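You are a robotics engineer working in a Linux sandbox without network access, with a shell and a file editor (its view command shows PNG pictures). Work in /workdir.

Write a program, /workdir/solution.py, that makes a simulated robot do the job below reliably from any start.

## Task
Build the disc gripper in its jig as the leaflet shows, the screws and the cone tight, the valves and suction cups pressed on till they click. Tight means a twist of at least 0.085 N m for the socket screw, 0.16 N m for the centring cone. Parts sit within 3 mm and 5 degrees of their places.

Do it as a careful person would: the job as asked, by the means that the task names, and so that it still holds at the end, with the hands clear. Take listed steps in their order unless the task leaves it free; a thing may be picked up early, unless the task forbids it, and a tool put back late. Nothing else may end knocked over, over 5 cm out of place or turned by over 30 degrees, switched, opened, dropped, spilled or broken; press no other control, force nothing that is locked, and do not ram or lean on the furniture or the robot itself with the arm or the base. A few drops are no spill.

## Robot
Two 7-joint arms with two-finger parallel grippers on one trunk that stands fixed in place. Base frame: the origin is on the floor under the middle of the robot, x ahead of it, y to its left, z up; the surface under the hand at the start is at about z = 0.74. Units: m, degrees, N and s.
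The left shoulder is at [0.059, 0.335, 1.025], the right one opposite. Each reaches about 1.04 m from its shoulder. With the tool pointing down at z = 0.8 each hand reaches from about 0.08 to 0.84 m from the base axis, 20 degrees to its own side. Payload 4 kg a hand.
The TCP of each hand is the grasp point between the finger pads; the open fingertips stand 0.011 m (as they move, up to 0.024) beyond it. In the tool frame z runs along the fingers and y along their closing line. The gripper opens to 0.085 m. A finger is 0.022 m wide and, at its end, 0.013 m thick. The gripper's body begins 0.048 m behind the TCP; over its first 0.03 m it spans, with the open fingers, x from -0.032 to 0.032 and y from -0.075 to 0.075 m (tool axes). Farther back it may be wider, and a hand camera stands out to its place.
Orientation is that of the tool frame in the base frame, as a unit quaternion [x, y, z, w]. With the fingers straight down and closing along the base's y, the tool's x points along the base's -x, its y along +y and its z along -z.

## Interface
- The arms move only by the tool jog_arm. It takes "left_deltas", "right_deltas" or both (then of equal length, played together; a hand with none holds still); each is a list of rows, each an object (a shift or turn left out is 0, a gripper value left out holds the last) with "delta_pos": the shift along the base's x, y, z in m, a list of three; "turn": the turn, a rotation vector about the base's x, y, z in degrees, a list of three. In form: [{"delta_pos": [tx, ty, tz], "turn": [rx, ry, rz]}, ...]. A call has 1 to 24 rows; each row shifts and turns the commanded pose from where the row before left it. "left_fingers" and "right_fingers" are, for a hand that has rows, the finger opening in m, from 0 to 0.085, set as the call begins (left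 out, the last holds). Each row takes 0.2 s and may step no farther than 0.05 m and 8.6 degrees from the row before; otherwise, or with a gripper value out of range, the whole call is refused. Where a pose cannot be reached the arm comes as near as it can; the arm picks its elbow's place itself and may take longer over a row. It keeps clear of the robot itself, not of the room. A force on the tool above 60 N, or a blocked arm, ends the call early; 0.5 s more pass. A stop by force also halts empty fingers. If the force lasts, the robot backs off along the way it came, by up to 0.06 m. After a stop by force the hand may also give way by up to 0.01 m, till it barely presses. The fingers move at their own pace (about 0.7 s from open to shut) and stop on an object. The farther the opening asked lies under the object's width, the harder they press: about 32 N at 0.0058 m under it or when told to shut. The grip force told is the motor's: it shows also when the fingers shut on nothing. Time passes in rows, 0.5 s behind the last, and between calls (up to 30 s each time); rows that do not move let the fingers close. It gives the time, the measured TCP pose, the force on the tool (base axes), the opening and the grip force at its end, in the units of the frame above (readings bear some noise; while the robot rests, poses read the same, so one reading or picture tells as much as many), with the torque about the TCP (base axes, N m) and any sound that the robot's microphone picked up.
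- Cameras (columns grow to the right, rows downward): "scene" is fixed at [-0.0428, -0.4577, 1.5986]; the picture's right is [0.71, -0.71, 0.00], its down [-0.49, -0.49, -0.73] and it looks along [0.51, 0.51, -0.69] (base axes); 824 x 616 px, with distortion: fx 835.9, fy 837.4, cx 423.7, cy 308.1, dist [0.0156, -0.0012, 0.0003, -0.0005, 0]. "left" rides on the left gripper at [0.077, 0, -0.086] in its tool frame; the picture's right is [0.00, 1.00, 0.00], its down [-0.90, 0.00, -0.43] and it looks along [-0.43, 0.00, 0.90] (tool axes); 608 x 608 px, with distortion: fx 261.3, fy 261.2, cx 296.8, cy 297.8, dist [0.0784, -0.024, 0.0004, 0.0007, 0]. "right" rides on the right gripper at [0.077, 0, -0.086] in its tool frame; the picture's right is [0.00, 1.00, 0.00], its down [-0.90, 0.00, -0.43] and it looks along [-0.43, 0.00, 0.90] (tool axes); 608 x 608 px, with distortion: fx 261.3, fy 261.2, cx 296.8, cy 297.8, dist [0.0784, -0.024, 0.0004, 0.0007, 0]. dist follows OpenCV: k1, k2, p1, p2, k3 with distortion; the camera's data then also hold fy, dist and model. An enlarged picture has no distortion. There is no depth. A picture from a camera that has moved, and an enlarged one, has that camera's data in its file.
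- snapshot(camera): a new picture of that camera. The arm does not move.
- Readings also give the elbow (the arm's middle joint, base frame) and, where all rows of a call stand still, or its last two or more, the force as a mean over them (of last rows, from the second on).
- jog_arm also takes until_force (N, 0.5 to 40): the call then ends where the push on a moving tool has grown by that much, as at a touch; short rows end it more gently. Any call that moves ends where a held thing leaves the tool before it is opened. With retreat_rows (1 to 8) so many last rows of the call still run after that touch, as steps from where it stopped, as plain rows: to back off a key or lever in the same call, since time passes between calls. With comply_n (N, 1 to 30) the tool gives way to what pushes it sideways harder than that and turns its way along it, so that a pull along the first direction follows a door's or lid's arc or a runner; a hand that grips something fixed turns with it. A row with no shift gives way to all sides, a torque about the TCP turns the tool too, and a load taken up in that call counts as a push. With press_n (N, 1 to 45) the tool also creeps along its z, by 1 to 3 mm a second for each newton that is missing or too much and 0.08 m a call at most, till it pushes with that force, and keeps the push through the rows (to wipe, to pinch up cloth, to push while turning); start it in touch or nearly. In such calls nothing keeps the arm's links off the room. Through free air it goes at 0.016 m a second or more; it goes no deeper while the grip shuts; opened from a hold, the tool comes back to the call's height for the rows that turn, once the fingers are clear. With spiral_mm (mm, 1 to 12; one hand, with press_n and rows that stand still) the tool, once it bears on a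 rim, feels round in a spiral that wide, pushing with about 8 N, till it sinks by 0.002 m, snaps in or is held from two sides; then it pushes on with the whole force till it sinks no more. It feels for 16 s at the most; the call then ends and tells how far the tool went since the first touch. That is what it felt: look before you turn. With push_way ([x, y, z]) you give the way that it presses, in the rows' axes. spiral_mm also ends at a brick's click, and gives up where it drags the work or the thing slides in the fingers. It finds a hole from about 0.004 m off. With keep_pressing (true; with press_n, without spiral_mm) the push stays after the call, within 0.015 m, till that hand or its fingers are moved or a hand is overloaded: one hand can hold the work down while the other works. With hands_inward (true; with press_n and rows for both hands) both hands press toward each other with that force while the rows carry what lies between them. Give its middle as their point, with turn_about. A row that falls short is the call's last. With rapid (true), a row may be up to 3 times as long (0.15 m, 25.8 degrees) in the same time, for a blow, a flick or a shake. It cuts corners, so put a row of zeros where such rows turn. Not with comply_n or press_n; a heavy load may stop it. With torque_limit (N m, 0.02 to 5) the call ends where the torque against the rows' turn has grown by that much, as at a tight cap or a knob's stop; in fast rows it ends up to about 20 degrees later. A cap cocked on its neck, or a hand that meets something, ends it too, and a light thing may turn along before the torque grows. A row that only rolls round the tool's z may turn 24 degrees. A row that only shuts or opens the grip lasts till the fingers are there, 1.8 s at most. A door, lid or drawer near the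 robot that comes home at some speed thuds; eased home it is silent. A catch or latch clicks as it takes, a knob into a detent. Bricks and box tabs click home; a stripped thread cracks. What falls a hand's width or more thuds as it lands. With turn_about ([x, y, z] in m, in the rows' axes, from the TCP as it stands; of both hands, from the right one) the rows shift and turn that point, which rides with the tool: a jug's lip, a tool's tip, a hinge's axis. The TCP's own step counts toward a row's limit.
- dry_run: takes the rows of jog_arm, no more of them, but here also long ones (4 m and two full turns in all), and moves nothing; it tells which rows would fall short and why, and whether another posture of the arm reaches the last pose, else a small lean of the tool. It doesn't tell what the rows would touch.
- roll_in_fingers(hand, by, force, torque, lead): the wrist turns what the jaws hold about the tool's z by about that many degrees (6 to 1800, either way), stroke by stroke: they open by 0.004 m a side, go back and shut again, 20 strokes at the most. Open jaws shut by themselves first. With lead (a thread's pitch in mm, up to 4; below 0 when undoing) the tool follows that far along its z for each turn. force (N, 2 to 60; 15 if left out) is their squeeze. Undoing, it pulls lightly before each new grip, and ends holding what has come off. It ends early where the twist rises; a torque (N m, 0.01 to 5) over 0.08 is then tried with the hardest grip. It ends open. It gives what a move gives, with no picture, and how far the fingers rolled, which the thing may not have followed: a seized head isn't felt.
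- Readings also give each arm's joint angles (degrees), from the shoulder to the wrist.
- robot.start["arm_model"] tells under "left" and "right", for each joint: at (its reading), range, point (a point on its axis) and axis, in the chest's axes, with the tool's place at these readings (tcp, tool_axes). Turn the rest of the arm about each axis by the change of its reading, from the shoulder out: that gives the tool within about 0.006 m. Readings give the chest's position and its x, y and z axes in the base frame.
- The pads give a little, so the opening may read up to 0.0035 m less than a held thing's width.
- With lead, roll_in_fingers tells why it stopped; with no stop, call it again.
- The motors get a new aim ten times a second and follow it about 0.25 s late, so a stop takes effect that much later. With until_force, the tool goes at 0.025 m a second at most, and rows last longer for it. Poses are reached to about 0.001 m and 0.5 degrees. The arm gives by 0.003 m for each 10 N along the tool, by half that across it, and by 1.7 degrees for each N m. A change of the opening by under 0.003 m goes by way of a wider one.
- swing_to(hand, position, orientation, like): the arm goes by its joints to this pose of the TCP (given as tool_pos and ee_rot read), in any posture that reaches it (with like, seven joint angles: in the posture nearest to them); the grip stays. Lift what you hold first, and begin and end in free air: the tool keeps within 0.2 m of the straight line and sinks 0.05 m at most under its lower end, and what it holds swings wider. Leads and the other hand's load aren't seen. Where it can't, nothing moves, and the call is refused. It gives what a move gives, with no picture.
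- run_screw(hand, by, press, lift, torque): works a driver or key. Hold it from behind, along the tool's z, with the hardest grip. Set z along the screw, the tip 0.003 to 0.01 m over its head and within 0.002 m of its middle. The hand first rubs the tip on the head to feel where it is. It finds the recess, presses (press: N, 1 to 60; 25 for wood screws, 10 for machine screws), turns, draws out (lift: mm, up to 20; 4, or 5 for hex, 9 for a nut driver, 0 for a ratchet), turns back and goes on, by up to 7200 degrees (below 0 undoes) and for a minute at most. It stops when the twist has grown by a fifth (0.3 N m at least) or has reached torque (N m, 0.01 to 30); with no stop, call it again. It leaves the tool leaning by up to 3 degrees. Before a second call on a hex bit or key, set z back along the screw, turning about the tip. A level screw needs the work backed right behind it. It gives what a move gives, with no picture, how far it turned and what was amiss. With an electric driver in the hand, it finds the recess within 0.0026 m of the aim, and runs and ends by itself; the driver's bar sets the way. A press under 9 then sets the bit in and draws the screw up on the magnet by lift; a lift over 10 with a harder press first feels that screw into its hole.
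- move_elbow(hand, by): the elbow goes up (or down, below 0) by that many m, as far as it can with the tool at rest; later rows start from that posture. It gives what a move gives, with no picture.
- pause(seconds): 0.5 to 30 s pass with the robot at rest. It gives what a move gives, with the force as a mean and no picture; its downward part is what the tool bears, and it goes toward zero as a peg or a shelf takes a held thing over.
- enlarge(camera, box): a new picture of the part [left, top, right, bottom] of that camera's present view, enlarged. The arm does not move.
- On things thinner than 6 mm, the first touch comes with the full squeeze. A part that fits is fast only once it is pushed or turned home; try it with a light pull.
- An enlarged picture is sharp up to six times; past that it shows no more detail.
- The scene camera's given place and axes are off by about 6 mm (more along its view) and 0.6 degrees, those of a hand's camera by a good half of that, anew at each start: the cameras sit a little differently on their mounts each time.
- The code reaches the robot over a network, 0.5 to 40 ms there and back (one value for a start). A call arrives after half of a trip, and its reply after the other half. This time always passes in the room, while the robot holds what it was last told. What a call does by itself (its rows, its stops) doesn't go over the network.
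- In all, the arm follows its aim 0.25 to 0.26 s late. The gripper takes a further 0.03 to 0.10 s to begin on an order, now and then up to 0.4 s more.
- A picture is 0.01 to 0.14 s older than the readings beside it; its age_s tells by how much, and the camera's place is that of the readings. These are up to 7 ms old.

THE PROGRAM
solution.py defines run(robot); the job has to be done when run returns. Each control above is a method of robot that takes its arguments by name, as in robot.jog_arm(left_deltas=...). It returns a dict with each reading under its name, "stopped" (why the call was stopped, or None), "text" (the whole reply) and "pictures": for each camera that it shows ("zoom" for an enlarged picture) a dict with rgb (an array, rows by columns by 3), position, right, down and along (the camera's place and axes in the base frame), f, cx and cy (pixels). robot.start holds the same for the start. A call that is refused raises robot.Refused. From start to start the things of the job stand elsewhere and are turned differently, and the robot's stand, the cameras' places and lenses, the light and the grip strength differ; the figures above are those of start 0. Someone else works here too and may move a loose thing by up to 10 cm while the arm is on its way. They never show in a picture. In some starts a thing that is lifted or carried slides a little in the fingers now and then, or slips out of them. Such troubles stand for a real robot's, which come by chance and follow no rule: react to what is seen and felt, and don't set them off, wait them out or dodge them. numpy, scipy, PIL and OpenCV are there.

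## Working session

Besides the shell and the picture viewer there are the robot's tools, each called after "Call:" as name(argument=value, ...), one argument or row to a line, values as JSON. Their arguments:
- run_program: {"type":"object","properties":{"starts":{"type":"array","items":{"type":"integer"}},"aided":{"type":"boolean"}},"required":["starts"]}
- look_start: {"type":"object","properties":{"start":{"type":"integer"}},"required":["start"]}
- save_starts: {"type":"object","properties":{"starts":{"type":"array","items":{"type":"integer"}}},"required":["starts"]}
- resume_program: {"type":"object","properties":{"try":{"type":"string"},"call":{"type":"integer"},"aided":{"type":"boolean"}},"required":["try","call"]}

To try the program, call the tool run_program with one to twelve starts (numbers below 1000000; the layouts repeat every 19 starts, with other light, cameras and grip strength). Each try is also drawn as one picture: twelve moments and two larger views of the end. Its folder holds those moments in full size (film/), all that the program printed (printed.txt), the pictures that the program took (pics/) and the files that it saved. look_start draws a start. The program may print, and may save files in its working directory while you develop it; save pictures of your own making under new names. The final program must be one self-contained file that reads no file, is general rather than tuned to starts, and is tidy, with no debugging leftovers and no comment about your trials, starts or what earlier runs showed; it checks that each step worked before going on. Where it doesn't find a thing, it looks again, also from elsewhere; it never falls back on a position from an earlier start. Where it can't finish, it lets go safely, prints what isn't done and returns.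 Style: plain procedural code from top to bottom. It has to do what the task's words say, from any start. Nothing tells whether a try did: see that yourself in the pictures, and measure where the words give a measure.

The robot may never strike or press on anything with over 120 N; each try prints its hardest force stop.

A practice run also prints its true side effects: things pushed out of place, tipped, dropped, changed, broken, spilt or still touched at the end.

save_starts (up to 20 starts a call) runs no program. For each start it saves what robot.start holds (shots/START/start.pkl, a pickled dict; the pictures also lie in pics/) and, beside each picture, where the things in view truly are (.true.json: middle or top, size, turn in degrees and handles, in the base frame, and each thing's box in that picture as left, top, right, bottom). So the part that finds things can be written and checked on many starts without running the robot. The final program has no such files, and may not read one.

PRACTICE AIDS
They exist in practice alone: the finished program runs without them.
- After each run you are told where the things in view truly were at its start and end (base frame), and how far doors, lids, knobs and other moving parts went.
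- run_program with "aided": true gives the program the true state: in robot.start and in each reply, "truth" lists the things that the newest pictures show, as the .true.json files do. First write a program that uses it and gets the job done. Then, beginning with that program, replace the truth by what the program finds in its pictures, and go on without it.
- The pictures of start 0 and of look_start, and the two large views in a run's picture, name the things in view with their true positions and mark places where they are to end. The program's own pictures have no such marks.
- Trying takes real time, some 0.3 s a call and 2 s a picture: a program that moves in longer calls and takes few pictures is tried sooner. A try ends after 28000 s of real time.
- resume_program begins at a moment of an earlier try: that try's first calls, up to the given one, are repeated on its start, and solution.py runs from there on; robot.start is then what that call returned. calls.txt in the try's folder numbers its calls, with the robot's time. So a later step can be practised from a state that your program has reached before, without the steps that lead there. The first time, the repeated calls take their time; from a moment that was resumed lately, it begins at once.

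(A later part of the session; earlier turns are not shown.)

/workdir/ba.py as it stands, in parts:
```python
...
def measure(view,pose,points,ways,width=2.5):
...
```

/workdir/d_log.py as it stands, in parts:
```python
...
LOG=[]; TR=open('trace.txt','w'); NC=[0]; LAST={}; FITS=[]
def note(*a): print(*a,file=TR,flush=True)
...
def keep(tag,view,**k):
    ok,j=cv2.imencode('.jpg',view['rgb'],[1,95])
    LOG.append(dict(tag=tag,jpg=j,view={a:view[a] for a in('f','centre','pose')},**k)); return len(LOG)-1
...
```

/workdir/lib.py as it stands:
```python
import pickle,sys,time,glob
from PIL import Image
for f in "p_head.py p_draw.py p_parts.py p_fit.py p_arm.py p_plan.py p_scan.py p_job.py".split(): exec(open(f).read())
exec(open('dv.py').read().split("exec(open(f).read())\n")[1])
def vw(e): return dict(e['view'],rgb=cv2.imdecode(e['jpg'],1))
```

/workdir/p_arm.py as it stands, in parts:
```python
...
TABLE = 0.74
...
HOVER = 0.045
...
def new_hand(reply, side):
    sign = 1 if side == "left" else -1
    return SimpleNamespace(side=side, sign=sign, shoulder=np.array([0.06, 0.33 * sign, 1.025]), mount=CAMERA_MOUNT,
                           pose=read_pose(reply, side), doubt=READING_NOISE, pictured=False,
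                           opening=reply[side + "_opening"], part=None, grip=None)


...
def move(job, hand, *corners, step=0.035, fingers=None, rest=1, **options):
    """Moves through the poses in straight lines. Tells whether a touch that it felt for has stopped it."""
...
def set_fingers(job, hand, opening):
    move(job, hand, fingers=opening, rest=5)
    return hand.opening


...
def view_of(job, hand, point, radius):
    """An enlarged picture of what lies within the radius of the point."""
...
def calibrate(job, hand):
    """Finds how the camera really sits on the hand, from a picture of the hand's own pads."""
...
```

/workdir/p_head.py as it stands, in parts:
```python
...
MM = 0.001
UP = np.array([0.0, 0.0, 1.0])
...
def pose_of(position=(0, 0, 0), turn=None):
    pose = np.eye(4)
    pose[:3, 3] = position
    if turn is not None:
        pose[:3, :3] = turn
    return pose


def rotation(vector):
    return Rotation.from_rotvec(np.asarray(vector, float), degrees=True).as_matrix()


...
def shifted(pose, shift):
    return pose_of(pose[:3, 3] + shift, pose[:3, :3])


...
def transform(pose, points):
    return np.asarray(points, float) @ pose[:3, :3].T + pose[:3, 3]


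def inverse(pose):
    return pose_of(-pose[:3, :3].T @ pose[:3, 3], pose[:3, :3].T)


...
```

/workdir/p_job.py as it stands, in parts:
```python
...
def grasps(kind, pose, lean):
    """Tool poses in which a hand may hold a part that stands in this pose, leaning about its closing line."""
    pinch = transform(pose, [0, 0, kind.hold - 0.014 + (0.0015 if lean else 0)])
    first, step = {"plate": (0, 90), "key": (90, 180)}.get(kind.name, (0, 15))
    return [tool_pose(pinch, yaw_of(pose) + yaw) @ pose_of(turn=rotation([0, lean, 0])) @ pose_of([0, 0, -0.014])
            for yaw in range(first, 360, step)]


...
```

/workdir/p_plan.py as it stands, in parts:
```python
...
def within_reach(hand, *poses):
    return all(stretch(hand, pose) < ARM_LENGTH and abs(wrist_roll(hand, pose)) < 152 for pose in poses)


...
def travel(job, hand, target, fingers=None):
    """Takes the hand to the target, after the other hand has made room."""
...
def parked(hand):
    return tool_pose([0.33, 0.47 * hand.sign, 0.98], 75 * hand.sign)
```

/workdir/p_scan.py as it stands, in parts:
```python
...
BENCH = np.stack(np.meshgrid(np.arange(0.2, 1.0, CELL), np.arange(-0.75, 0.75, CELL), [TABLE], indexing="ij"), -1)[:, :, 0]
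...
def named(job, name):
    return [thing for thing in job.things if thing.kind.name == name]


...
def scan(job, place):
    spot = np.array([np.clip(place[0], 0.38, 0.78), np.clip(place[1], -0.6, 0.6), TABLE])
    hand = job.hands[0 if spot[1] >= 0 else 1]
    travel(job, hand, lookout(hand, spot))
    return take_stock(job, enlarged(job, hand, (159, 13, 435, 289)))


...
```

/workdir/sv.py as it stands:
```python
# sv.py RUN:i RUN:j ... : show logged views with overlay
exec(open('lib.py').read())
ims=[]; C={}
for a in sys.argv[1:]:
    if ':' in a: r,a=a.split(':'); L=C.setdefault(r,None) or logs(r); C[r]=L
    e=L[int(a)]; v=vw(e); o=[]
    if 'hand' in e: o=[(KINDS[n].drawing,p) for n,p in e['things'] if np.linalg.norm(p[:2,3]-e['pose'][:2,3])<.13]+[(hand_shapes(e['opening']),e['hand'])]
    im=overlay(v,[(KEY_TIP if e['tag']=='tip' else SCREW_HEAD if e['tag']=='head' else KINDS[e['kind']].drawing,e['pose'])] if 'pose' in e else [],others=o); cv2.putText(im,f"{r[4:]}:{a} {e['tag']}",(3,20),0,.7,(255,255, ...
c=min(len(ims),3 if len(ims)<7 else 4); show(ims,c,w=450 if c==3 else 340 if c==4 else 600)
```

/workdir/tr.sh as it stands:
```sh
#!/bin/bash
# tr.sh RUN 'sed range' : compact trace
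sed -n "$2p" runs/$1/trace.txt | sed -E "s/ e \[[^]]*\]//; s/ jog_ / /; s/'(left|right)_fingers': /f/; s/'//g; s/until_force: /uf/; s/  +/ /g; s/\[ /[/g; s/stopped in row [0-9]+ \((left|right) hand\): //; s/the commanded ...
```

```bash
cd /workdir && s=42; n=$(grep -n "CHECKPOINT screw" runs/025_start$s/trace.txt | cut -d: -f1); W=190 ./tr.sh 025_start$s "$((n+29)),$((n+62))"; python3 sv.py 025_start42:22 23 25 27 28 30
```

```text
#85 196.7 r {f0.0} [636.7 -157.1 800.2] y-225 F [-0.2, -0.3, 0.5] o 0.0096 22.6 
 grip screw 27 [-1.8 0.1 0. -0.5 -1.5 -0. ] [-7.2 0.1 37.6] 0.53 
#87 198.7 r [636.7 -157.1 845.2] y-225 F [-1.1, 0.2, -0.4] o 0.0096 22.7 
#88 205.0 r [519.2 29.1 921. ] y-93 F [-0.1, 0.3, -0.7] o 0.0091 22.8 
#89 206.5 r [515.9 35.1 893.4] y-89 F [0.1, 0.8, -1.3] o 0.0091 22.4 
 grip screw 28 [0. -0. 1.6 0.1 1.9 -0. ] [-3.3 0.2 34. ] 0.87 
 measure plate 29 [-1.5 0.4 1.7 0.1 -0.1 -1.5] [516.3 70.7 804.4] 0.88 
#92 212.6 r [516.9 88.6 859.8] y-91 F [0.1, 0.0, 0.0] o 0.0091 22.6 
#93 215.3 r {uf4} [517.9 89.9 844.7] y-91 F [0.3, -0.4, 2.0] o 0.0091 22.3 [TOUCH]
 depth [1. 1.3 2.9 -0.1 0.1 0.1]
#94 217.1 r {f0.018} [517.9 89.9 844.7] y-91 F [0.6, -0.5, 0.6] o 0.0177 0.1 
#95 218.8 r [517.9 89.9 889.7] y-91 F [0.4, -0.6, -0.4] o 0.0177 0.0 
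 measure screw 30 [0.1 1.4 3.3 -0. -0. -0. ] [516.8 89.9 802.7] 0.68 
CHECKPOINT key 96
== key (right, 42.3, 50.0, 0) 0.1
#97 225.5 r {f0.029} [632. -205.5 920.2] y-258 F [-0.2, 0.7, -0.3] o 0.0289 0.1 
#98 226.8 r {f0.029} [639.8 -224.8 912.3] y-270 F [-0.7, 0.4, -0.2] o 0.0289 0.0 
 measure key 31 [-3.1 -1.9 -0.8 -0. -0. 0.1] [635. -226.9 765. ] 0.92 
#100 228.3 r [635. -226.9 912.3] y-270 F [-0.5, 0.0, -0.3] o 0.0289 0.1 
#101 230.7 r {uf6} [635. -226.9 866. ] y-270 F [0.3, -1.3, -0.9] o 0.0289 0.1 
#102 232.4 r {f0.0} [635. -226.9 866. ] y-270 F [2.1, 0.1, -0.1] o 0.0158 23.0 
#103 234.2 r [635. -226.9 810. ] y-270 F [0.3, 0.8, -0.2] o 0.0156 22.4 
#104 240.4 r [549. -34.4 858.4] y-107 F [-0.2, -1.0, -0.7] o 0.0156 23.1 
#105 244.1 r [493.6 91.5 841.7] y1 F [0.0, 0.4, -1.0] o 0.0156 22.4 
 measure plate 32 [1.7 -0.5 -0.3 0.1 -0.1 -0.2] [518. 70.2 804.1] 0.89 
 tip 33 [-1.25 -0.09 101. ] 0.91
#108 249.4 r [498.1 91.3 832. ] y1 F [-0.9, 0.5, -1.2] o 0.0156 22.5 
#109 252.7 r {uf4} [498.3 91.9 811. ] y1 F [-0.4, 0.2, 0.7] o 0.0156 22.7 [TOUCH]
 measure plate 34 [-0.7 -1.1 -1.3 0.1 -0. 0. ] [517.3 69.1 802.8] 0.9 
#111 257.8 r [498.4 91.9 830.7] y1 F [0.3, 0.3, -0.1] o 0.0156 22.9 
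#112 259.5 r [524.5 87.8 828.5] y-16 F [0.3, -1.0, -0.1] o 0.0156 23.2 
 tip 35 [-1.37 -0.03 101.27] 0.91
!! TROUBLE the screws head is not seen
 head 36 [0. 0. 0. 0. 0. 0.] [516.8 90. 824.6] 0.21
```

View /tmp/a.png

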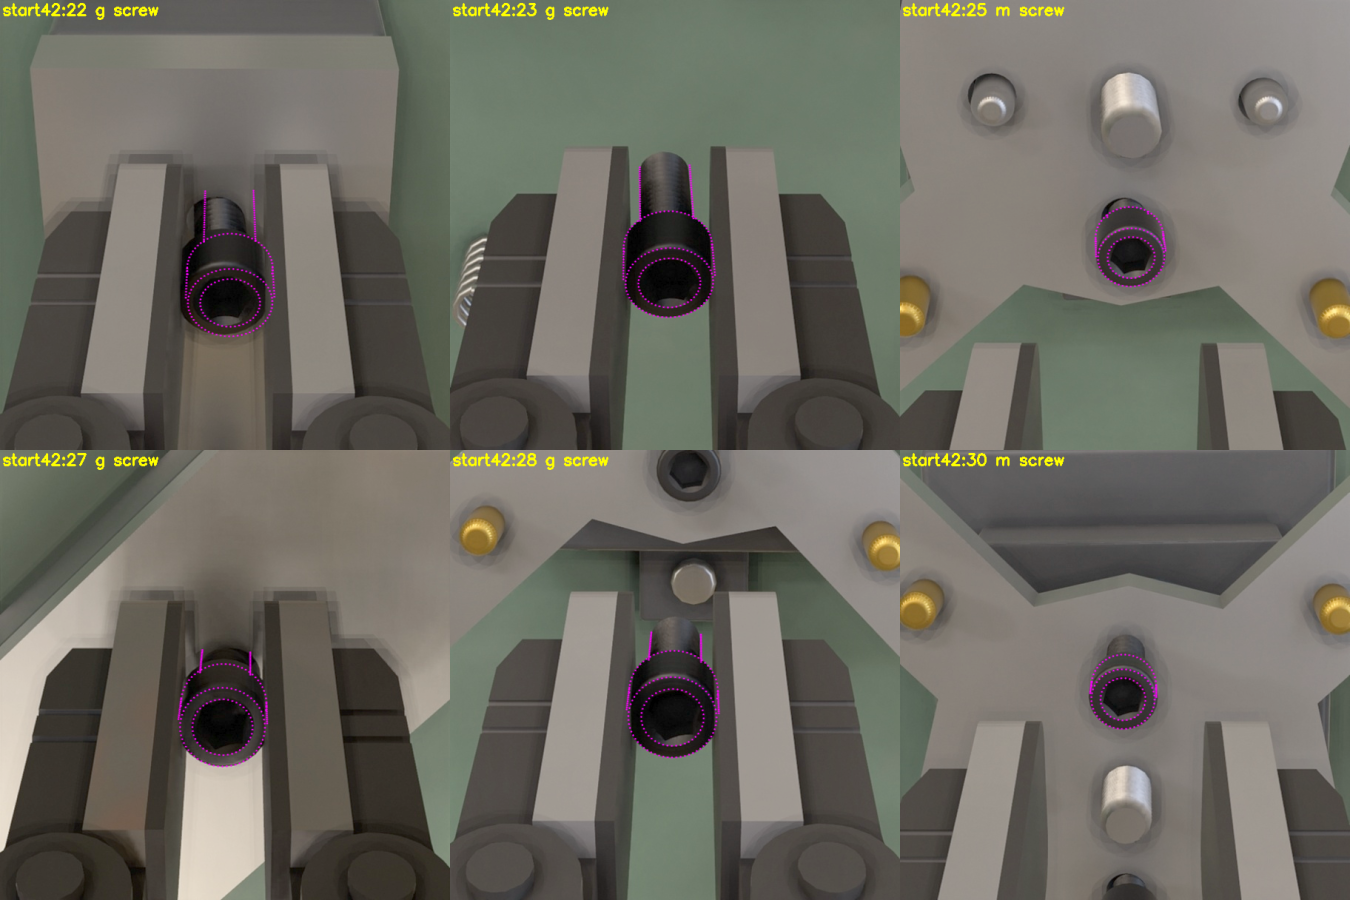

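```bash
cd /workdir && cat > gs.py <<'E'
import sys,re,glob
nums=lambda s:[float(x) for x in re.findall(r'-?\d+\.?\d*(?:e-?\d+)?',s)]
rows={}
for r in sum([sorted(glob.glob(f'runs/{a}*')) for a in sys.argv[1:]],[]):
    try: T=open(r+'/trace.txt').read().split('\n')
    except: continue
    cur=None
    for i,l in enumerate(T):
        w=l.split()
        if l.startswith('=='):
            cur=[r[5:].replace('start',''),'L%s'%l.split(',')[-1].split(')')[0].strip()]; rows.setdefault(w[1],[]).append(cur)
        elif cur is None: continue
        elif w[:1]==['grip']: n=nums(l); cur.append('(%.1f %.1f %.1f|%.2f)'%tuple(n[7:11]))
        elif w[:1]==['depth']: n=nums(l); cur.append('d%.1f,%.1f,%.1f'%tuple(n[:3]))
        elif 'spiral_mm' in l: cur.append('SP')
for k,v in rows.items():
    if k in('key','block','plate'): continue
    print(k)
    for c in v: print('  ',*c)
E
python3 gs.py 022 023 024 025 | cut -c1-130
```

```text
screw
   023_10 L12 (-4.4 -0.0 36.4|0.78) (-4.7 0.0 36.9|0.82) d0.0,0.0,0.1
   023_10 L12 (-6.7 -0.1 37.5|0.71) (-6.7 0.1 37.8|0.77) d0.5,-0.3,-0.7
   023_7 L12 (-2.8 0.2 35.7|0.46) (-5.6 0.4 37.6|0.88) d0.0,0.0,-0.5
   023_7 L12 (-4.3 1.2 37.4|0.43) (-5.9 0.1 38.1|0.88) d0.0,0.0,3.8
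   024_10 L0 (0.4 0.4 35.7|0.76) (-1.6 -0.2 37.8|0.79) d0.0,0.0,-1.1
   024_10 L12 (-7.0 0.1 37.7|0.75) (-6.8 0.5 37.9|0.84) d0.2,-0.1,-0.5
   024_7 L0 (-2.4 -0.1 39.7|0.78) (-1.5 -0.2 39.0|0.85) d0.0,0.0,-2.3
   024_7 L12 (-6.5 -0.1 37.9|0.77) (-6.1 -0.1 37.2|0.86) d-0.9,0.5,-0.8
   025_39 L0 (-0.5 0.2 36.7|0.90) (0.0 0.2 36.3|0.87) d-0.0,-0.1,-1.2
   025_39 L12 (-5.3 -0.1 37.6|0.71) (-5.0 0.0 38.0|0.85) d-0.1,0.0,-0.6
   025_41 L0 (-1.9 -0.1 37.8|0.81) (-2.7 -0.1 38.7|0.80) d0.0,0.0,-1.1
   025_41 L12 (-5.3 0.2 37.2|0.72) (-5.8 1.0 39.3|0.38) d0.0,0.0,-3.5
   025_42 L0 (-3.9 0.5 38.2|0.43) (-0.5 -0.7 34.6|0.84) SP d-2.5,-2.1,-1.8
   025_42 L12 (-7.2 0.1 37.6|0.53) (-3.3 0.2 34.0|0.87) d1.0,1.3,2.9
   025_44 L0 (-0.0 -0.5 35.2|0.76) (-0.6 -0.6 35.7|0.87) d0.0,0.0,-0.8
   025_44 L12 (-8.6 -0.6 44.2|0.42) (-2.9 1.7 37.2|0.49) SP d1.2,0.4,-1.3
   025_46 L0 (-3.3 -1.5 38.3|0.44) (0.1 0.0 35.0|0.87) d0.0,0.0,6.8
   025_47 L0 (-2.8 0.1 37.0|0.81) (-1.0 -0.0 35.0|0.81) d0.0,0.0,6.0
cone
   024_7 L0 (1.0 0.0 36.2|0.75) (0.6 0.3 36.2|0.84) d0.0,0.0,4.4
   025_41 L0
   025_41 L12 (-6.5 0.2 41.3|0.74)
   025_41 L0 (-0.8 -0.0 38.5|0.69) (-0.2 -0.4 37.5|0.71) d0.0,0.0,3.8
valve
   024_7 L0 (0.4 0.1 29.5|0.98) (0.6 0.0 29.3|0.93) d0.0,0.0,1.3 d2.9,1.2,-1.2
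   024_7 L0 (0.5 0.0 29.7|0.97) (0.6 -0.0 29.5|0.95) SP d-0.7,1.7,-1.8 d-0.7,1.7,-1.8
   024_7 L0 (-0.2 0.0 29.4|0.88) (-0.1 0.0 29.3|0.91) d0.0,0.0,0.4 d-0.7,-1.4,-2.1
   024_7 L12 (-1.7 -0.0 28.8|0.87) (-1.6 -0.0 28.8|0.87) d0.0,0.0,1.3 d1.8,-2.7,-2.2
   025_41 L0 (-0.9 0.0 28.8|0.97) (-0.9 0.0 28.9|0.91) d0.0,0.0,1.6 d2.1,1.2,-0.6
   025_41 L0 (-0.8 0.0 30.0|0.94) (-0.1 0.6 29.3|0.76) d0.0,0.0,2.6 d1.1,-2.5,-0.1
   025_41 L0 (0.4 -0.0 29.8|0.94) (1.0 -0.0 28.9|0.96) SP d0.7,2.0,-0.2 d0.7,2.0,-0.2
   025_41 L0 (0.6 0.1 28.8|0.97) (0.7 0.1 28.6|0.96) d0.0,0.0,0.1 d0.5,-1.6,-2.8
spring
   024_7 L0 (1.1 -0.2 25.5|0.63) (-3.4 0.7 33.0|0.68) d0.0,0.0,-2.5
   024_7 L0 (-3.3 -0.2 32.8|0.66) (-3.6 -0.0 34.9|0.70) d0.0,0.0,-4.0
   024_7 L0 (-2.7 -0.2 31.9|0.70) (-2.1 -0.3 30.2|0.51) d0.0,0.0,1.0
   024_7 L12 (3.4 0.3 29.7|0.68) (4.7 -0.3 27.5|0.67) d0.0,0.0,0.6
   025_41 L0
   025_41 L0 (-3.7 -0.0 32.1|0.68) (-4.3 -0.3 32.7|0.66) d0.0,0.0,-0.2
   025_41 L0 (-2.3 -0.1 31.1|0.68) (0.8 -0.0 28.8|0.85) d0.0,0.0,-3.4
   025_41 L0 (-0.3 0.1 29.2|0.73) (0.5 0.1 27.9|0.82) d0.0,0.0,-1.0
   025_41 L0 (-0.8 -0.2 28.6|0.60) (2.4 -0.0 25.3|0.58) d-0.1,0.6,-3.5
cup
   024_7 L0 (-0.3 0.2 28.7|0.93) (-0.3 0.2 28.8|0.93) d0.0,0.0,1.2 d2.2,2.6,-2.3
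   024_7 L0 (-0.3 0.1 29.6|0.90) (0.1 0.1 28.7|0.93) SP d-1.4,3.6,-1.6 d-1.4,3.6,-1.6
   024_7 L0 (-0.6 -1.1 28.1|0.91) (-1.2 -1.1 29.1|0.91) d0.0,0.0,2.9 d3.6,-1.5,-1.6
   024_7 L0 (0.2 0.0 29.6|0.95) (0.1 0.0 29.7|0.95) d0.0,0.0,3.7 d-1.5,-2.9,-0.8
   025_41 L0 (-0.6 -0.5 28.5|0.95) (-1.2 -0.5 29.4|0.92) d0.0,0.0,-4.0 d3.1,-1.8,-5.7
   025_41 L0 (-0.1 -0.1 30.3|0.89) (0.3 -0.0 29.6|0.95) d0.0,0.0,2.1 d2.7,5.4,-3.3
   025_41 L0 (-1.0 -0.1 29.4|0.92) (-1.0 -0.1 29.3|0.91) d0.5,0.1,-1.3 d-2.0,3.6,-4.9
   025_41 L12 (-4.4 0.0 31.5|0.81) (-4.6 0.1 31.6|0.82) d0.0,0.0,0.3 d-3.9,-3.1,-5.2
```

```bash
cd /workdir && s=44; n=$(grep -n "CHECKPOINT key" runs/025_start$s/trace.txt | cut -d: -f1); W=190 ./tr.sh 025_start$s "$n,$((n+16))"; grep -h spiral runs/025_start44/trace.txt runs/025_start39/trace.txt | sed 's/.* o //' | cut -c1-220;  s=39; n=$(grep -n "fresh grip" runs/025_start$s/trace.txt | cut -d: -f1); W=190 ./tr.sh 025_start$s "$((n-14)),$((n+16))"; python3 sv.py 025_start44:37 39 41 025_start39:68 69 71
```

```text
CHECKPOINT key 112
== key (right, 42.3, 50.0, 0) 0.1
#113 260.1 r {f0.029} [580.2 -255.4 918.7] y-259 F [0.1, -0.7, 0.0] o 0.0298 0.1 
#114 261.4 r {f0.029} [588.2 -275.4 909.6] y-270 F [0.2, 1.0, 0.0] o 0.0298 0.0 
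 measure key 37 [-3.1 -1.8 -0.8 0. -0. -0.1] [584.7 -276.5 765. ] 0.56 
#116 262.9 r [584.7 -276.5 909.6] y-270 F [0.0, -0.7, -0.3] o 0.0298 0.1 
#117 265.1 r {uf6} [584.7 -276.5 866. ] y-270 F [-0.2, -0.5, 0.6] o 0.0298 0.1 
#118 267.0 r {f0.0} [584.7 -276.5 866. ] y-270 F [2.1, 0.0, 0.6] o 0.0157 32.5 
#119 268.7 r [584.7 -276.5 810. ] y-270 F [-1.7, -1.2, -0.5] o 0.0163 32.2 
#120 275.0 r [499.8 -83.6 860.9] y-107 F [-0.4, -0.5, -0.5] o 0.0161 32.9 
#121 278.7 r [446.3 40.2 842.7] y1 F [-0.3, -0.5, 4.6] o 0.0161 33.1 
 measure plate 38 [0.2 0.2 -0. 0. -0.2 -1. ] [467.9 20.9 803.2] 0.88 
!! TROUBLE the keys tip is not seen
 tip 39 [-0. 0. 101.] 0.47
#124 284.8 r [446.2 40.6 886.6] y1 F [0.6, 0.3, -0.6] o 0.0161 32.6 
#125 286.6 r [445.9 39.9 841.1] y1 F [-0.1, 0.1, 3.6] o 0.0161 32.8 
 measure plate 40 [0.4 -1. -1.2 -0.1 -0.1 -0.3] [468.2 19.9 802. ] 0.87 
0.0095 33.1 ['the right tool went since the first touch: [0.0016, -0.0001, -0.0102]', 'stopped in row 3 (right hand): it sank and bears again, or is held from two sides; the commanded pose is now the measured one']
0.0159 32.6 ['the right tool went since the first touch: [-0.0007, -0.0015, -0.0016]']
0.0159 32.9 ['the right tool went since the first touch: [0.0018, 0.0006, -0.0037]']
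0.0159 33.0 ['the right tool went since the first touch: [-0.0002, 0.0016, -0.0061]']
0.0159 44.4 ['the right tool went since the first touch: [0.0022, 0.0014, -0.0003]']
#207 503.0 r [547. -9.4 830.4] y-9 F [0.5, 0.4, -0.2] o 0.0161 45.3 
#208 505.7 r {uf4} [547. -9.4 816.7] y-9 F [-0.4, 0.1, 0.5] o 0.0161 44.9 [TOUCH]
 measure plate 66 [-0.6 0.6 -0.4 0. 0.1 0.2] [567.1 -29.1 802. ] 0.88 
#210 511.3 r [549.7 -9.8 830. ] y-9 F [0.6, -0.4, -0.5] o 0.0161 44.9 
#211 517.9 r [637.4 -202.6 860.9] y-171 F [-0.1, -0.1, -0.9] o 0.0161 44.4 
#212 521.8 r [689.2 -323.9 821.3] y-270 F [0.7, 0.5, -0.3] o 0.0161 44.8 
 measure rack 67 [0.9 -2.3 1.2 0. -0. 0. ] [688.5 -325.3 741.2] 0.79 
#214 523.4 r [688.5 -325.3 821.2] y-270 F [-0.5, 0.0, -1.1] o 0.0161 44.8 
#215 529.0 r {uf8} [687.6 -324.7 773.9] y-270 F [1.0, 1.8, -0.7] o 0.0161 44.5 
#216 531.0 r {uf8} [687.6 -324.7 767.5] y-270 F [-0.2, 1.0, 0.8] o 0.0161 44.5 [TOUCH]
 depth [-1. 0.5 1.3 0. -0. -0. ]
#217 532.8 r {f0.024} [687.5 -325. 888.1] y-270 F [-1.1, 1.3, 0.3] o 0.0235 0.0 
#218 534.5 r [687.5 -325. 933.1] y-270 F [-0.5, -0.1, 0.3] o 0.0235 0.2 
 measure key 68 [-0.1 4.9 -3.6 -0. 0. -0.3] [688.4 -322.2 766.2] 0.7 
!! TROUBLE the key needs a fresh grip
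#220 537.2 r [687.5 -325. 978.1] y-270 F [0.6, 0.3, -0.1] o 0.0235 0.0 
== key (right, 42.3, 50.0, 0) 0.1
#221 539.0 r {f0.029} [688.1 -322.1 911.9] y-270 F [-0.3, 0.2, 0.4] o 0.0288 0.2 
 measure key 69 [-0.9 0.5 -3.7 -0. 0. 0.4] [687.4 -323.9 766.2] 0.64 
#223 540.5 r [687.4 -323.9 911.9] y-270 F [-0.1, 0.2, -0.6] o 0.0288 0.0 
#224 542.8 r {uf6} [687.4 -323.9 867.2] y-270 F [-1.0, 0.3, 0.0] o 0.0288 0.0 
#225 544.8 r {f0.0} [687.4 -323.9 867.2] y-270 F [-0.1, 1.2, -0.3] o 0.0153 44.4 
#226 546.5 r [687.4 -323.9 811.2] y-270 F [-0.9, 0.1, -0.2] o 0.016 45.1 
#227 552.8 r [599.1 -126.6 860. ] y-108 F [-0.7, -0.3, 0.9] o 0.016 45.2 
#228 556.4 r [545.7 -6.9 840.8] y-9 F [-0.3, 0.2, 0.1] o 0.016 44.9 
 measure plate 70 [0.5 -0.4 1.1 0. -0. -0.1] [567.5 -29.5 803.1] 0.86 
!! TROUBLE the keys tip is not seen
 tip 71 [-0.01 -0.01 101. ] 0.52
#231 562.7 r [546. -6.2 885. ] y-9 F [-0.4, 0.5, -0.2] o 0.016 44.3 
#232 564.3 r [546.6 -9.4 841.2] y-9 F [0.1, 0.1, -0.8] o 0.016 44.9 
 measure plate 72 [-0.5 0.3 -1.4 -0. 0. -0.1] [567. -29.2 801.7] 0.84 
```

View /tmp/a.png

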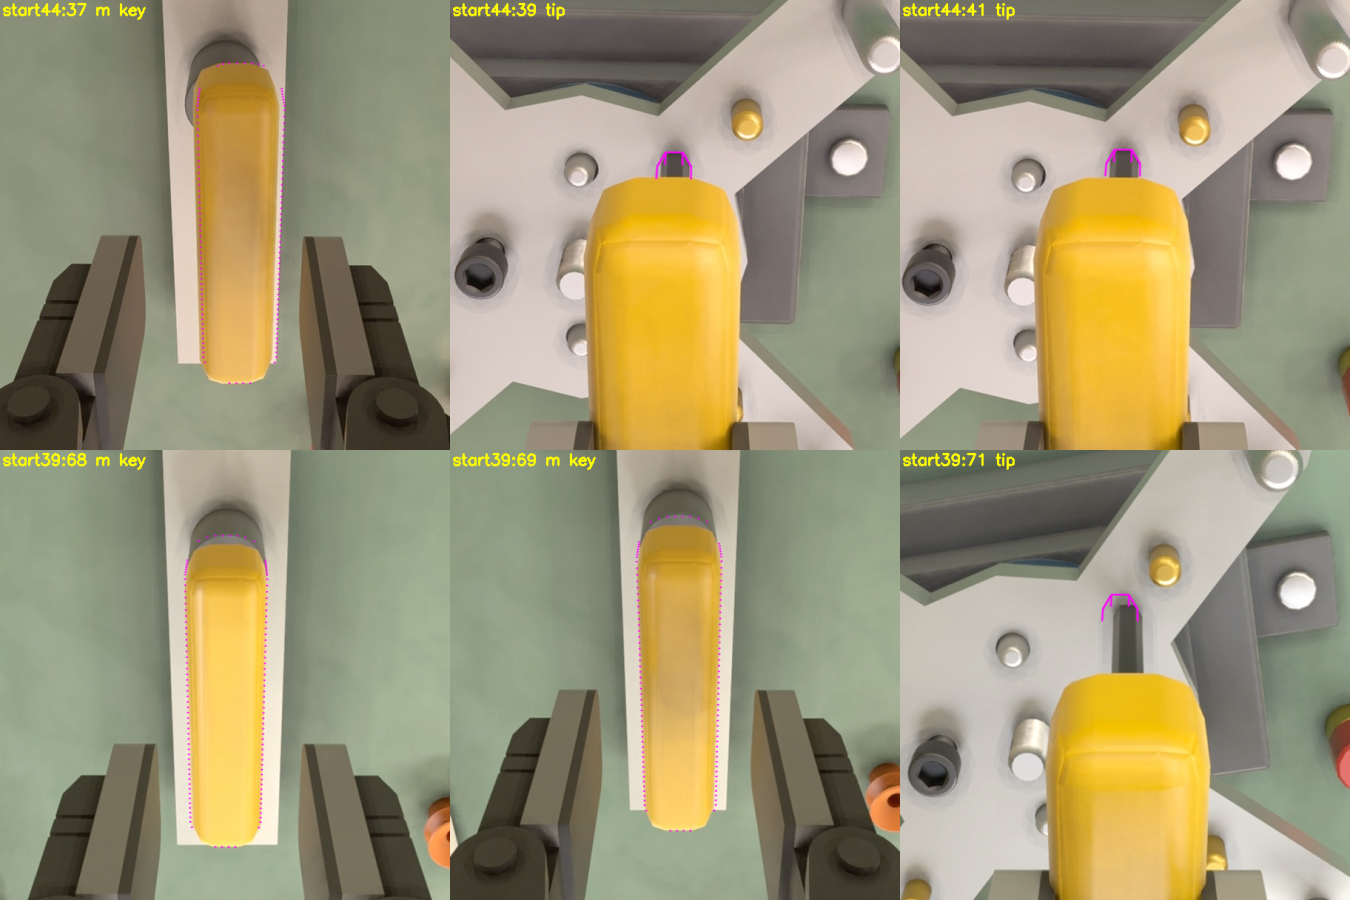

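```bash
cd /workdir && python3 sv.py 025_start42:33 025_start39:34 025_start44:39 025_start39:71 025_start39:65 025_start41:33; W=190 ./tr.sh 025_start39 "1,300" | grep -A1 -B1 "tip" | grep -v measure | head -40
```

```text
 tip 34 [-1.33 -1.26 101. ] 0.9
#110 254.8 r [545.5 -11.7 830. ] y-9 F [1.6, 0.7, -0.3] o 0.0156 45.1 
--
#114 264.9 r [575.2 -13.3 826.3] y-15 F [0.5, -0.2, -0.7] o 0.0156 44.5 
 tip 36 [-2.15 -0.67 103.15] 0.93
 head 37 [0.1 -0.1 0. -0. 0.1 -119.7] [567.6 -11.3 822.5] 0.75
--
#123 290.1 r [575.6 -8.7 823.3] y21 F [0.3, -0.5, -0.1] o 0.0156 44.7 
 tip 38 [-2.2 -0.21 103.16] 0.95
 head 39 [-0.2 -0.9 -0. -0. -0. -110.8] [567.4 -12.2 821.5] 0.77
--
#132 316.5 r [573.9 -9.5 826.7] y21 F [-0.9, 0.8, 5.4] o 0.0156 44.8 
 tip 40 [-3.38 -0. 103.14] 0.67
#134 319.5 r [574.9 -14.3 825.7] y-24 F [-1.1, -1.3, 6.9] o 0.0156 44.5 
 tip 41 [-2.79 -0.03 103.16] 0.68
#136 321.6 r [576. -12.5 824.7] y-12 F [-2.6, -0.8, 9.6] o 0.0156 44.5 
 tip 42 [-0.77 -0.03 103.18] 0.67
!! TROUBLE the key has shifted in the fingers
--
 tip 45 [1.55 -0.01 103.21] 0.91
#142 330.8 r [548.9 -8.2 830.5] y-10 F [-0.4, 0.4, -0.9] o 0.0156 44.4 
--
#146 340.5 r [576. -12.5 824.8] y-12 F [0.2, 0.4, -0.4] o 0.0156 44.7 
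 tip 47 [-0.4 -0.04 108.35] 0.95
 head 48 [0. -0.2 -0. 0. 0. 9.1] [568.1 -11. 820.9] 0.74
--
#155 366.1 r [576.1 -7.1 825. ] y22 F [-0.5, 0.6, 0.1] o 0.0156 44.7 
 tip 49 [-0.37 -0.03 108.35] 0.93
 head 50 [0.1 0.4 -0. -0. -0. -109.5] [568.2 -10.7 820.5] 0.78
--
#164 392.6 r [575.1 -7.2 822.1] y22 F [-0.1, -0.6, -0.3] o 0.0156 44.3 
 tip 51 [-0.38 -0.03 108.35] 0.95
 head 52 [-0.4 -0.9 -0. 0. 0. -52.6] [567.8 -11.5 819.4] 0.77
--
#173 418.8 r [574.9 -8.6 820.5] y22 F [-0.1, 0.2, -0.7] o 0.0156 45.0 
 tip 53 [-0.42 -0.08 108.35] 0.95
 head 54 [0.2 0.6 -0. 0. 0. -51.3] [568. -11. 818.6] 0.79
--
#182 444.9 r [576.4 -7.7 823.3] y22 F [-0.1, 0.4, -0.6] o 0.0161 45.1 
 tip 55 [3.28 -0.03 108.37] 0.87
```

View /tmp/a.png

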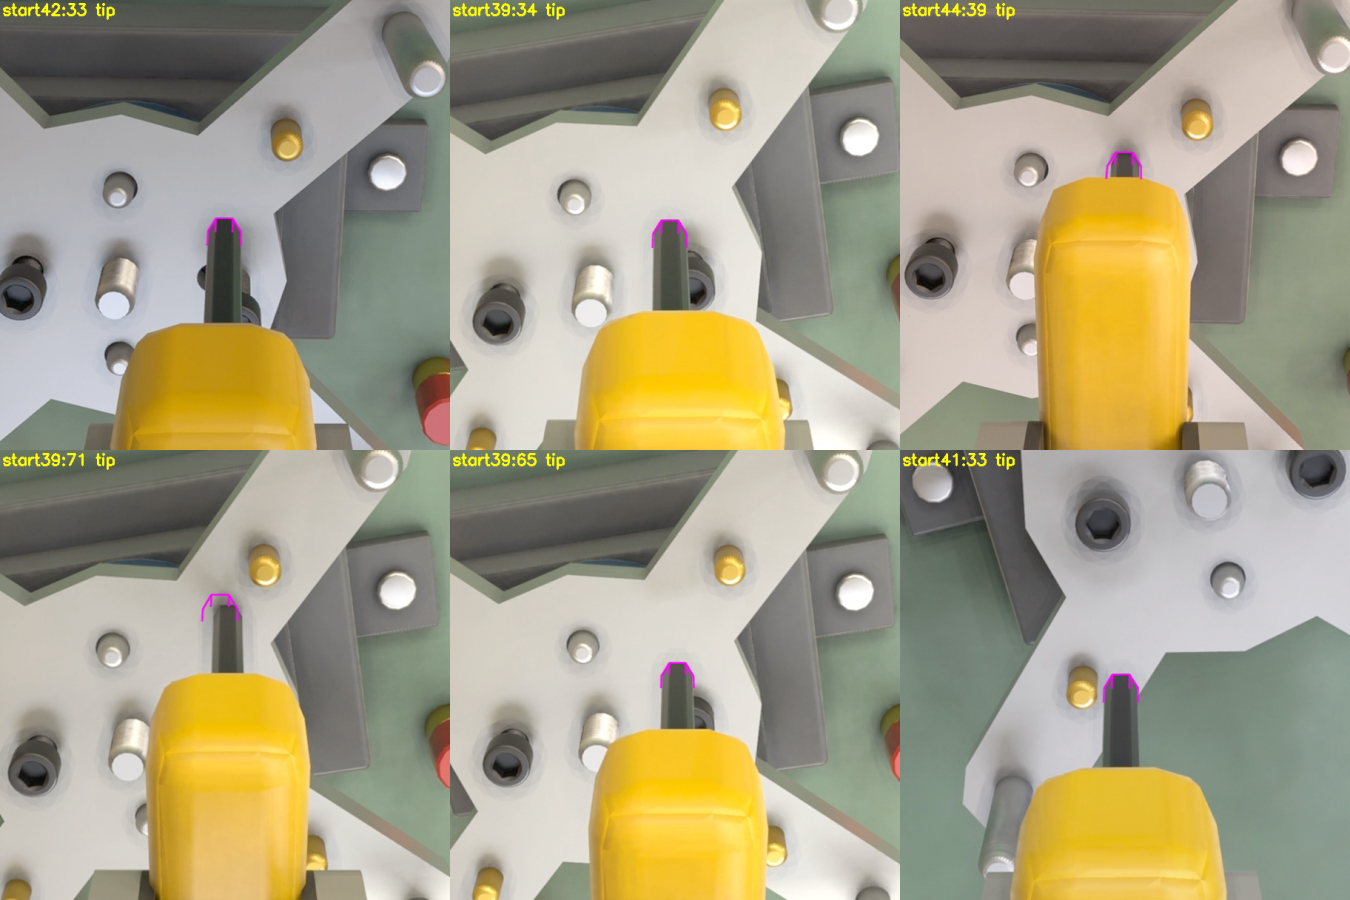

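```bash
cd /workdir && n=$(grep -n "slipped" runs/025_start44/trace.txt | cut -d: -f1); W=220 ./tr.sh 025_start44 "$((n-8)),$((n+16))"; cat runs/025_start44/printed.txt | head -30; grep -l "slipped" runs/*/trace.txt; grep -h "leaves\|left the\|heard: [^s]" runs/*/trace.txt | sed 's/.* o //' | cut -c1-200 | sort | uniq -c | sort -rn | head
```

```text
== plate (left, 50.0, 27.6, 0) 0.1
#50 116.0 l {f0.081} [537.3 255. 803.9] y27 F [-0.5, 0.5, 0.5] o 0.0808 0.0 
 measure plate 19 [-1.8 -0.3 0.9 0. -0. -0. ] [535.3 253. 740.9] 0.92 
#52 118.8 l [535.3 253. 803.9] y27 F [0.1, 0.0, -0.1] o 0.0808 0.1 
#53 121.0 l {uf6} [535.3 253. 760.4] y27 F [-0.3, 0.0, -0.6] o 0.0808 0.0 
#54 122.9 l {f0.0} [535.1 252.4 760.5] y27 F [-0.2, -0.2, 0.8] o 0.0678 33.1 
 grip plate 20 [-1.4 -0.1 1. -0.1 -0.1 -0.1] [-1.4 -0.1 20.5] 0.91 
#56 126.2 l [535.1 252.4 805.5] y27 F [0.0, 0.0, -1.9] o 0.0678 32.9 
!! TROUBLE the plate has slipped from the fingers
#57 128.2 l [527.8 177. 842.4] y19 F [-0.6, -0.2, 0.4] o 0.0178 1.7 [the held thing left the tool; ]
#58 130.1 l [528.4 181.5 888.3] y19 F [-0.5, 0.2, -0.4] o 0.0001 25.2 
#59 135.3 l [458.5 175.5 1092.8] y180 F [0.6, -0.3, 0.6] o 0.0001 25.6 
 scan 21 4.8 + [(plate, 522, 207)] - [] cut 1
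== plate (left, 20.9, 27.6, 0) 0.1
#61 145.6 l {f0.081} [523.1 209.3 805.7] y20 F [-0.8, -0.5, 0.3] o 0.0809 0.0 
 measure plate 22 [1.3 0. 1.1 -0. -0.1 -0.1] [523.4 207.3 741.1] 0.92 
#63 148.8 l [523.4 207.3 805.7] y20 F [0.0, -0.2, 0.1] o 0.0809 0.1 
#64 151.2 l {uf6} [523.6 207. 759.9] y20 F [0.3, 1.0, 0.6] o 0.0809 0.1 
#65 152.9 l {f0.0} [523.6 207. 759.9] y20 F [-0.1, 0.8, 0.4] o 0.0679 32.7 
 grip plate 23 [-0.9 -0.1 -1.1 -0.1 0.1 0.3] [-0.9 -0.1 18.4] 0.9 
#67 156.4 l [523.6 207. 804.9] y20 F [0.2, 0.0, -2.2] o 0.0679 32.7 
#68 159.8 l [507.3 20.7 875.1] y1 F [0.3, -0.5, -2.5] o 0.0679 32.4 
 grip plate 24 [-0.1 -0. -0. -0. -0.1 -0. ] [-1. -0.1 18.4] 0.9 
 measure block 25 [1.4 0.2 0.7 -0.2 -0. -0.1] [469.1 20.1 765. ] 0.97 
#71 165.4 l [467.8 19.3 841.9] y0 F [-0.1, -0.1, -2.1] o 0.0679 32.6 
Trying again, as the plate has slipped from the fingers.
Trying again, as the key's tip is not seen.
Trying again, as the key's tip is not seen.
Trying again, as the key's tip is not seen.
Trying again, as the key's tip is not seen.
Trying again, as the key's tip is not seen.
Trying again, as the key's tip is not seen.
Trying again, as the key's tip is not seen.
Trying again, as the key's tip is not seen.
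Trying again, as the key's tip is not seen.
Trying again, as the key's tip is not seen.
Stopped, as a step keeps failing. Still to do: screw the plate down and put the key back; screw the cone on; press the valves on; set the springs on the posts; press the cups on.
While clearing the hands, the key does not go in.
While clearing the hands, the key does not go in.
While clearing the hands, the key does not go in.
runs/025_start44/trace.txt
      1 0.0178 1.7 ['stopped in row 7 (left hand): the held thing left the tool; the commanded pose is now the measured one']
```

```bash
cd /workdir && n=$(grep -n "^#249" runs/025_start39/trace.txt | cut -d: -f1); W=260 ./tr.sh 025_start39 "$((n)),$((n+22))"; sed -n 250,262p runs/025_start39/calls.txt | cut -c1-200
```

```text
250 604.8 s enlarge
251 607.0 s jog_arm
252 608.0 s jog_arm
253 613.5 s jog_arm
254 616.6 s jog_arm
255 619.2 s jog_arm
256 630.7 s swing_to
257 636.2 s jog_arm
258 638.9 s jog_arm
259 641.5 s jog_arm
260 653.3 s swing_to
261 658.8 s jog_arm
262 661.6 s jog_armsed: -e expression #1, char 5: invalid usage of line address 0
```

```bash
cd /workdir && n=$(grep -n "^#248" runs/025_start39/trace.txt | cut -d: -f1); sed -n "$((n)),$((n+24))p" runs/025_start39/trace.txt | sed -E "s/ T \[[^]]*\]//" | cut -c1-230
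```

```text
#248 599.7 r jog_  [546.6  -8.9 840.6] y-9 e [ 0.1 -0.8 -1.4] F [0.3, -0.2, -0.4] o 0.016 45.1 
  measure plate 80 [ 0.9 -0.5  0.7 -0.1  0.  -0.1] [568.  -30.  803.3] 0.85 
!! TROUBLE the key's tip is not seen
  tip 81 [ -0.01  -0.01 101.  ] 0.49
#251 607.0 r jog_  [546.6  -8.9 885.6] y-9 e [ 0.3 -0.4  0.1] F [0.1, -0.2, -0.6] o 0.016 45.2 
#252 608.0 l jog_  [330. 470. 980.] y75 e [ 0.  -0.8 -1.5] F [0.6, -0.7, -0.4] o 0.0764 0.1 
#253 613.5 r jog_  [ 648.5 -234.3  837.9] y-195 e [ 0.  -0.  -0.1] F [-0.1, 0.3, -1.1] o 0.016 44.9 
#254 616.6 r jog_  [ 686.7 -318.6  820.4] y-270 e [-0.  0.  0.] F [-2.5, 6.0, 0.7] o 0.016 44.9 
#255 619.2 r jog_  [ 447.7 -329.8  918.2] y-270 e [ 0. -0. -0.] F [-0.8, -0.4, 0.2] o 0.016 44.5 
#256 630.7 r swin {'position': [0.42, -0.3, 1.05], 'orientation': [0.2588190451025207, 0.9659258262890682, -1.584809575715882e-17, 5.914589856893348e-17], 'like': [-30, 25, -55, 95, 22, 72, 150]} [ 421.  -301.9  947.9] y-30 e [-0.
#257 636.2 r jog_  [ 623.4 -318.3  853.6] y-212 e [-0.1  0.1  0.1] F [0.6, -0.8, -0.9] o 0.016 44.4 
#258 638.9 r jog_  [ 680.2 -322.1  821.2] y-270 e [-0.  0. -0.] F [-5.1, 1.6, 1.3] o 0.016 44.9 
#259 641.5 r jog_  [ 451.9 -327.   917.9] y-270 e [ 0. -0. -0.] F [0.9, 0.5, 0.4] o 0.016 45.0 
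#260 653.3 r swin {'position': [0.42, -0.3, 1.05], 'orientation': [0.2588190451025207, 0.9659258262890682, -1.584809575715882e-17, 5.914589856893348e-17], 'like': [-30, 25, -55, 95, 22, 72, 150]} [ 420.6 -299.2  948.5] y-30 e [-0.
!! TROUBLE the right arm does not reach [ 0.69 -0.33  0.92]
#261 658.8 r jog_  [ 622.8 -317.9  851.6] y-212 e [-0.1  0.1 -0. ] F [0.3, 0.2, -1.0] o 0.016 44.3 
#262 661.6 r jog_  [ 680.5 -321.8  821.7] y-270 e [-0.  0.  0.] F [-5.6, 1.4, 1.0] o 0.016 44.6 
#263 664.1 r jog_  [ 451.8 -326.6  919.8] y-270 e [ 0. -0.  0.] F [0.6, 0.6, -1.6] o 0.016 44.7 
#264 676.0 r swin {'position': [0.42, -0.3, 1.05], 'orientation': [0.2588190451025207, 0.9659258262890682, -1.584809575715882e-17, 5.914589856893348e-17], 'like': [-30, 25, -55, 95, 22, 72, 150]} [ 420.3 -299.8  948.3] y-30 e [-0.
#265 681.6 r jog_  [ 624.2 -318.3  853. ] y-212 e [0.  0.  0.1] F [0.3, -0.1, -0.1] o 0.016 44.5 
#266 684.4 r jog_  [ 682.7 -322.7  821.1] y-270 e [-0.  0. -0.] F [-7.2, -0.4, 0.9] o 0.0166 44.8 
#267 686.9 r jog_  [ 448.7 -325.5  920.7] y-270 e [0. 0. 0.] F [0.0, -0.5, -0.8] o 0.0166 44.5 
#268 698.8 r swin {'position': [0.42, -0.3, 1.05], 'orientation': [0.2588190451025207, 0.9659258262890682, -1.584809575715882e-17, 5.914589856893348e-17], 'like': [-30, 25, -55, 95, 22, 72, 150]} [ 420.4 -300.1  948.2] y-29 e [-0.
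!! TROUBLE the right arm does not reach [ 0.69 -0.33  0.92]
#269 704.4 r jog_  [ 621.3 -318.2  852.1] y-212 e [-0.1  0.1  0. ] F [0.6, -1.0, -0.9] o 0.0166 44.3 
```

```bash
cd /workdir && cat ed.py dv.py ba.py | cut -c1-220; cat mk.sh; cat > x_slide.py <<'E'
def run(robot):
    job = SimpleNamespace(robot=robot, reply=robot.start, things=[], wall=np.zeros((0, 3)), ground=np.zeros(BENCH.shape[:2], bool), last_seen=np.array([0.55, 0, TABLE]), hands=[new_hand(robot.start, side) for side in ("left", "right")])
    try:
        for hand in job.hands:
            move(job, hand, parked(hand), fingers=0.03); calibrate(job, hand)
        for p in [(0.7,-0.25),(0.5,-0.25),(0.7,-0.1)]:
            if not named(job,'rack'): scan(job,p)
        key=named(job,'key')[0]
        for dz,lean in [(0,0),(8,0),(16,5),(24,-5),(30,0),(30,-8),(33,6),(0,-10)]:
            grasp=grasps(key.kind,key.pose,0)
            grasp=[g for g in grasp if within_reach(hand,g)][0]
            travel(job,hand,shifted(grasp,UP*HOVER),0.029); measure(job,hand,key)
            grasp=[g for g in grasps(key.kind,key.pose,0) if within_reach(hand,g)][0]
            grasp=shifted(grasp,UP*dz*MM)@pose_of([0,0,.01])@pose_of(turn=rotation([0,lean,0]))@pose_of([0,0,-.01])
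            move(job,hand,shifted(grasp,UP*.03),grasp); set_fingers(job,hand,0)
            grip=inverse(hand.pose)@key.pose
            move(job,hand,shifted(hand.pose,UP*.025),step=.012)
            view=view_of(job,hand,transform(hand.pose,[0.01,0,0.008]),0.042); view['pose']=hand.mount
            note('key',dz,lean,keep('h',view,pose=grip,kind='key',opening=hand.opening),grip[:3,3]*1e3)
            move(job,hand,grasp,step=.006); set_fingers(job,hand,.029); move(job,hand,shifted(grasp,UP*.03))
    finally: pickle.dump(LOG,open('log.pkl','wb'))
E
./mk.sh x_slide.py
```

```text
def sub(f,a,b,n=1):
    s=open(f).read(); assert a in s,(f,a); assert n==0 or s.count(a)==n,(f,a,s.count(a)); open(f,'w').write(s.replace(a,b))
def between(f,a,b,new):
    s=open(f).read(); i=s.index(a); j=s.index(b,i) if b else len(s); open(f,'w').write(s[:i]+new+s[j:])
import pickle,sys,time,glob
from PIL import Image
for f in ['p_head.py','p_draw.py','p_fit.py']: exec(open(f).read())
np.set_printoptions(precision=2,suppress=True,linewidth=170)
MOUNT0=pose_of([0.0766,0,-0.0866],np.array([[0,1,0],[-.9026,0,-.4305],[-.4305,0,.9026]]).T)
def mkview(e,mount=MOUNT0):
    c=e['cam']; p,R=e['cmd'][e['h']]
    tool=pose_of(p+0.35*(np.array(e['rd'][e['h']+'_tool_pos'])-p),R)
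    return dict(rgb=c['rgb'],f=c['f'],centre=np.array([c['cx'],c['cy']]),pose=tool@mount,tool=tool)
def logs(n): return pickle.load(open(f'runs/{n}/log.pkl','rb'))
def overlay(v,items,scale=1,gamma=0.7,others=()):
    im=(255*(v['rgb']/255.)**gamma).astype(np.uint8)
    im=cv2.resize(im,None,fx=scale,fy=scale,interpolation=cv2.INTER_CUBIC)
    for d,p in items:
        pts,_=seen_edges(v,d,p,others,5/(v['f']*MM/np.linalg.norm(p[:3,3]-v['pose'][:3,3])))
        for u in (project(v,transform(p,pts))+0.5)*scale-0.5: cv2.circle(im,(int(u[0]*16),int(u[1]*16)),10,(255,0,255),-1,cv2.LINE_AA,4)
    return im
def show(ims,cols,out='/tmp/a.png',w=None):
    ims=[cv2.resize(i,(w,w),interpolation=cv2.INTER_AREA) if w else i for i in ims]
    while len(ims)%cols: ims.append(ims[0]*0)
    Image.fromarray(np.vstack([np.hstack(ims[i:i+cols]) for i in range(0,len(ims),cols)])).save(out)
def tri(obs):
    A=np.zeros((3,3));b=np.zeros(3)
    for v,uv in obs:
        d=unit(ray_to_height(v,uv,0)-v['pose'][:3,3]); M=np.eye(3)-np.outer(d,d); A+=M; b+=M@v['pose'][:3,3]
    return np.linalg.solve(A,b)
exec(open('dv.py').read())
def measure(view,pose,points,ways,width=2.5):
    if "slopes" not in view: view["slopes"] = slopes_of(view["rgb"], 1.2)
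    pixels, normals = pixels_and_normals(view, pose, points, ways)
    offsets = np.arange(-int(2 * width), int(2 * width) + 1) * 0.75
    line = (pixels[:, None] + normals[:, None] * offsets[:, None]).astype(np.float32)
    across, down = (cv2.remap(s, line[..., 0], line[..., 1], cv2.INTER_LINEAR) for s in view["slopes"])
    nu, nv = normals[:, 0, None, None], normals[:, 1, None, None]
    strength = np.linalg.norm(across * nu + down * nv, axis=2); askew = np.linalg.norm(down * nu - across * nv, axis=2)
    inner = strength[:, 1:-1]
    peaks = (inner >= strength[:, :-2]) & (inner > strength[:, 2:]) & (inner > 1.5 * askew[:, 1:-1])
    worth = peaks * inner / (inner + 0.03)
    pick = np.argmax(worth * np.exp(-0.5 * (offsets[1:-1] / width) ** 2), 1)
    rows = np.arange(len(points))
    before, at, after = strength[rows, pick], strength[rows, pick + 1], strength[rows, pick + 2]
    found = offsets[pick + 1] + 0.375 * np.clip((after - before) / (2 * at - before - after + 1e-9), -1, 1)
    return pixels,normals,found,worth[rows,pick]
def fitdims(make,dims,views,poses,spread,fixed=(),widths=(8,6,4,3,2.5,2.5),others=None,spacing=1.0,priors=None):
    """free pose per view (with prior spread), shared dims"""
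    names=[k for k in dims if k not in fixed]; dims=dict(dims); pri=priors or [p.copy() for p in poses]; poses=list(poses); spread=np.array(spread,float); d0=dict(dims)
    for width in widths:
        D=make(**dims); Ds=[make(**{**dims,k:dims[k]+1e-4}) for k in names]
        n=len(names); H=np.eye(n)/2**2; g=np.array([(d0[k]-dims[k])/4 for k in names]); keep=[]
        for i,(v,p) in enumerate(zip(views,poses)):
            eye=transform(inverse(p),v['pose'][:3,3])/MM
            P,W=edges_of(D,eye,spacing*1.003); m=in_picture(v,project(v,transform(p,P*MM)))&~hidden_by(D,P,eye)
            for o,op in (others[i] if others else ()):
                b=inverse(op); m&=~hidden_by(o,transform(b@p,P*MM)/MM,transform(b,v['pose'][:3,3])/MM)
            px,nr,fo,wo=measure(v,p,P[m]*MM,W[m],width)
            Jd=np.stack([((project(v,transform(p,edges_of(Dk,eye,spacing*1.003)[0][m]*MM))-px)*nr).sum(1)/1e-4 for Dk in Ds],1)
            Jp=np.stack([((project(v,transform(nudged(p,s),P[m]*MM))-px)*nr).sum(1)/s.sum() for s in np.diag([1e-5]*3+[.01]*3)],1)*spread
            w=wo/(1+(fo/(0.5*width))**2)**2
            A=np.linalg.inv(Jp.T@(Jp*w[:,None])+np.eye(6)); B=Jd.T@(Jp*w[:,None]); b=Jp.T@(w*fo)-difference(p,pri[i])/spread
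            H+=Jd.T@(Jd*w[:,None])-B@A@B.T; g+=Jd.T@(w*fo)-B@A@b; keep.append((A,B,b,np.mean((wo>.2)&(abs(fo)<1.3))))
        dd=np.linalg.solve(H,g)
        for k,x in zip(names,dd): dims[k]+=x
        poses=[nudged(p,(A@(b-B.T@dd))*spread) for p,(A,B,b,_) in zip(poses,keep)]
    print({k:round(float(x),2) for k,x in dims.items()},'share',np.mean([k[3] for k in keep]))
    return dims,poses
#!/bin/bash
# mk.sh [extra files] : dev build ; mk.sh final : final build
F="p_head.py p_draw.py p_parts.py p_fit.py p_arm.py p_plan.py p_scan.py p_job.py"
if [ "$1" = final ]; then cat $F > solution.py; else cat $F d_log.py "$@" > solution.py; fi
if [ "$1" = final ]; then python3 lint.py f; else python3 lint.py; fi
build ok
```

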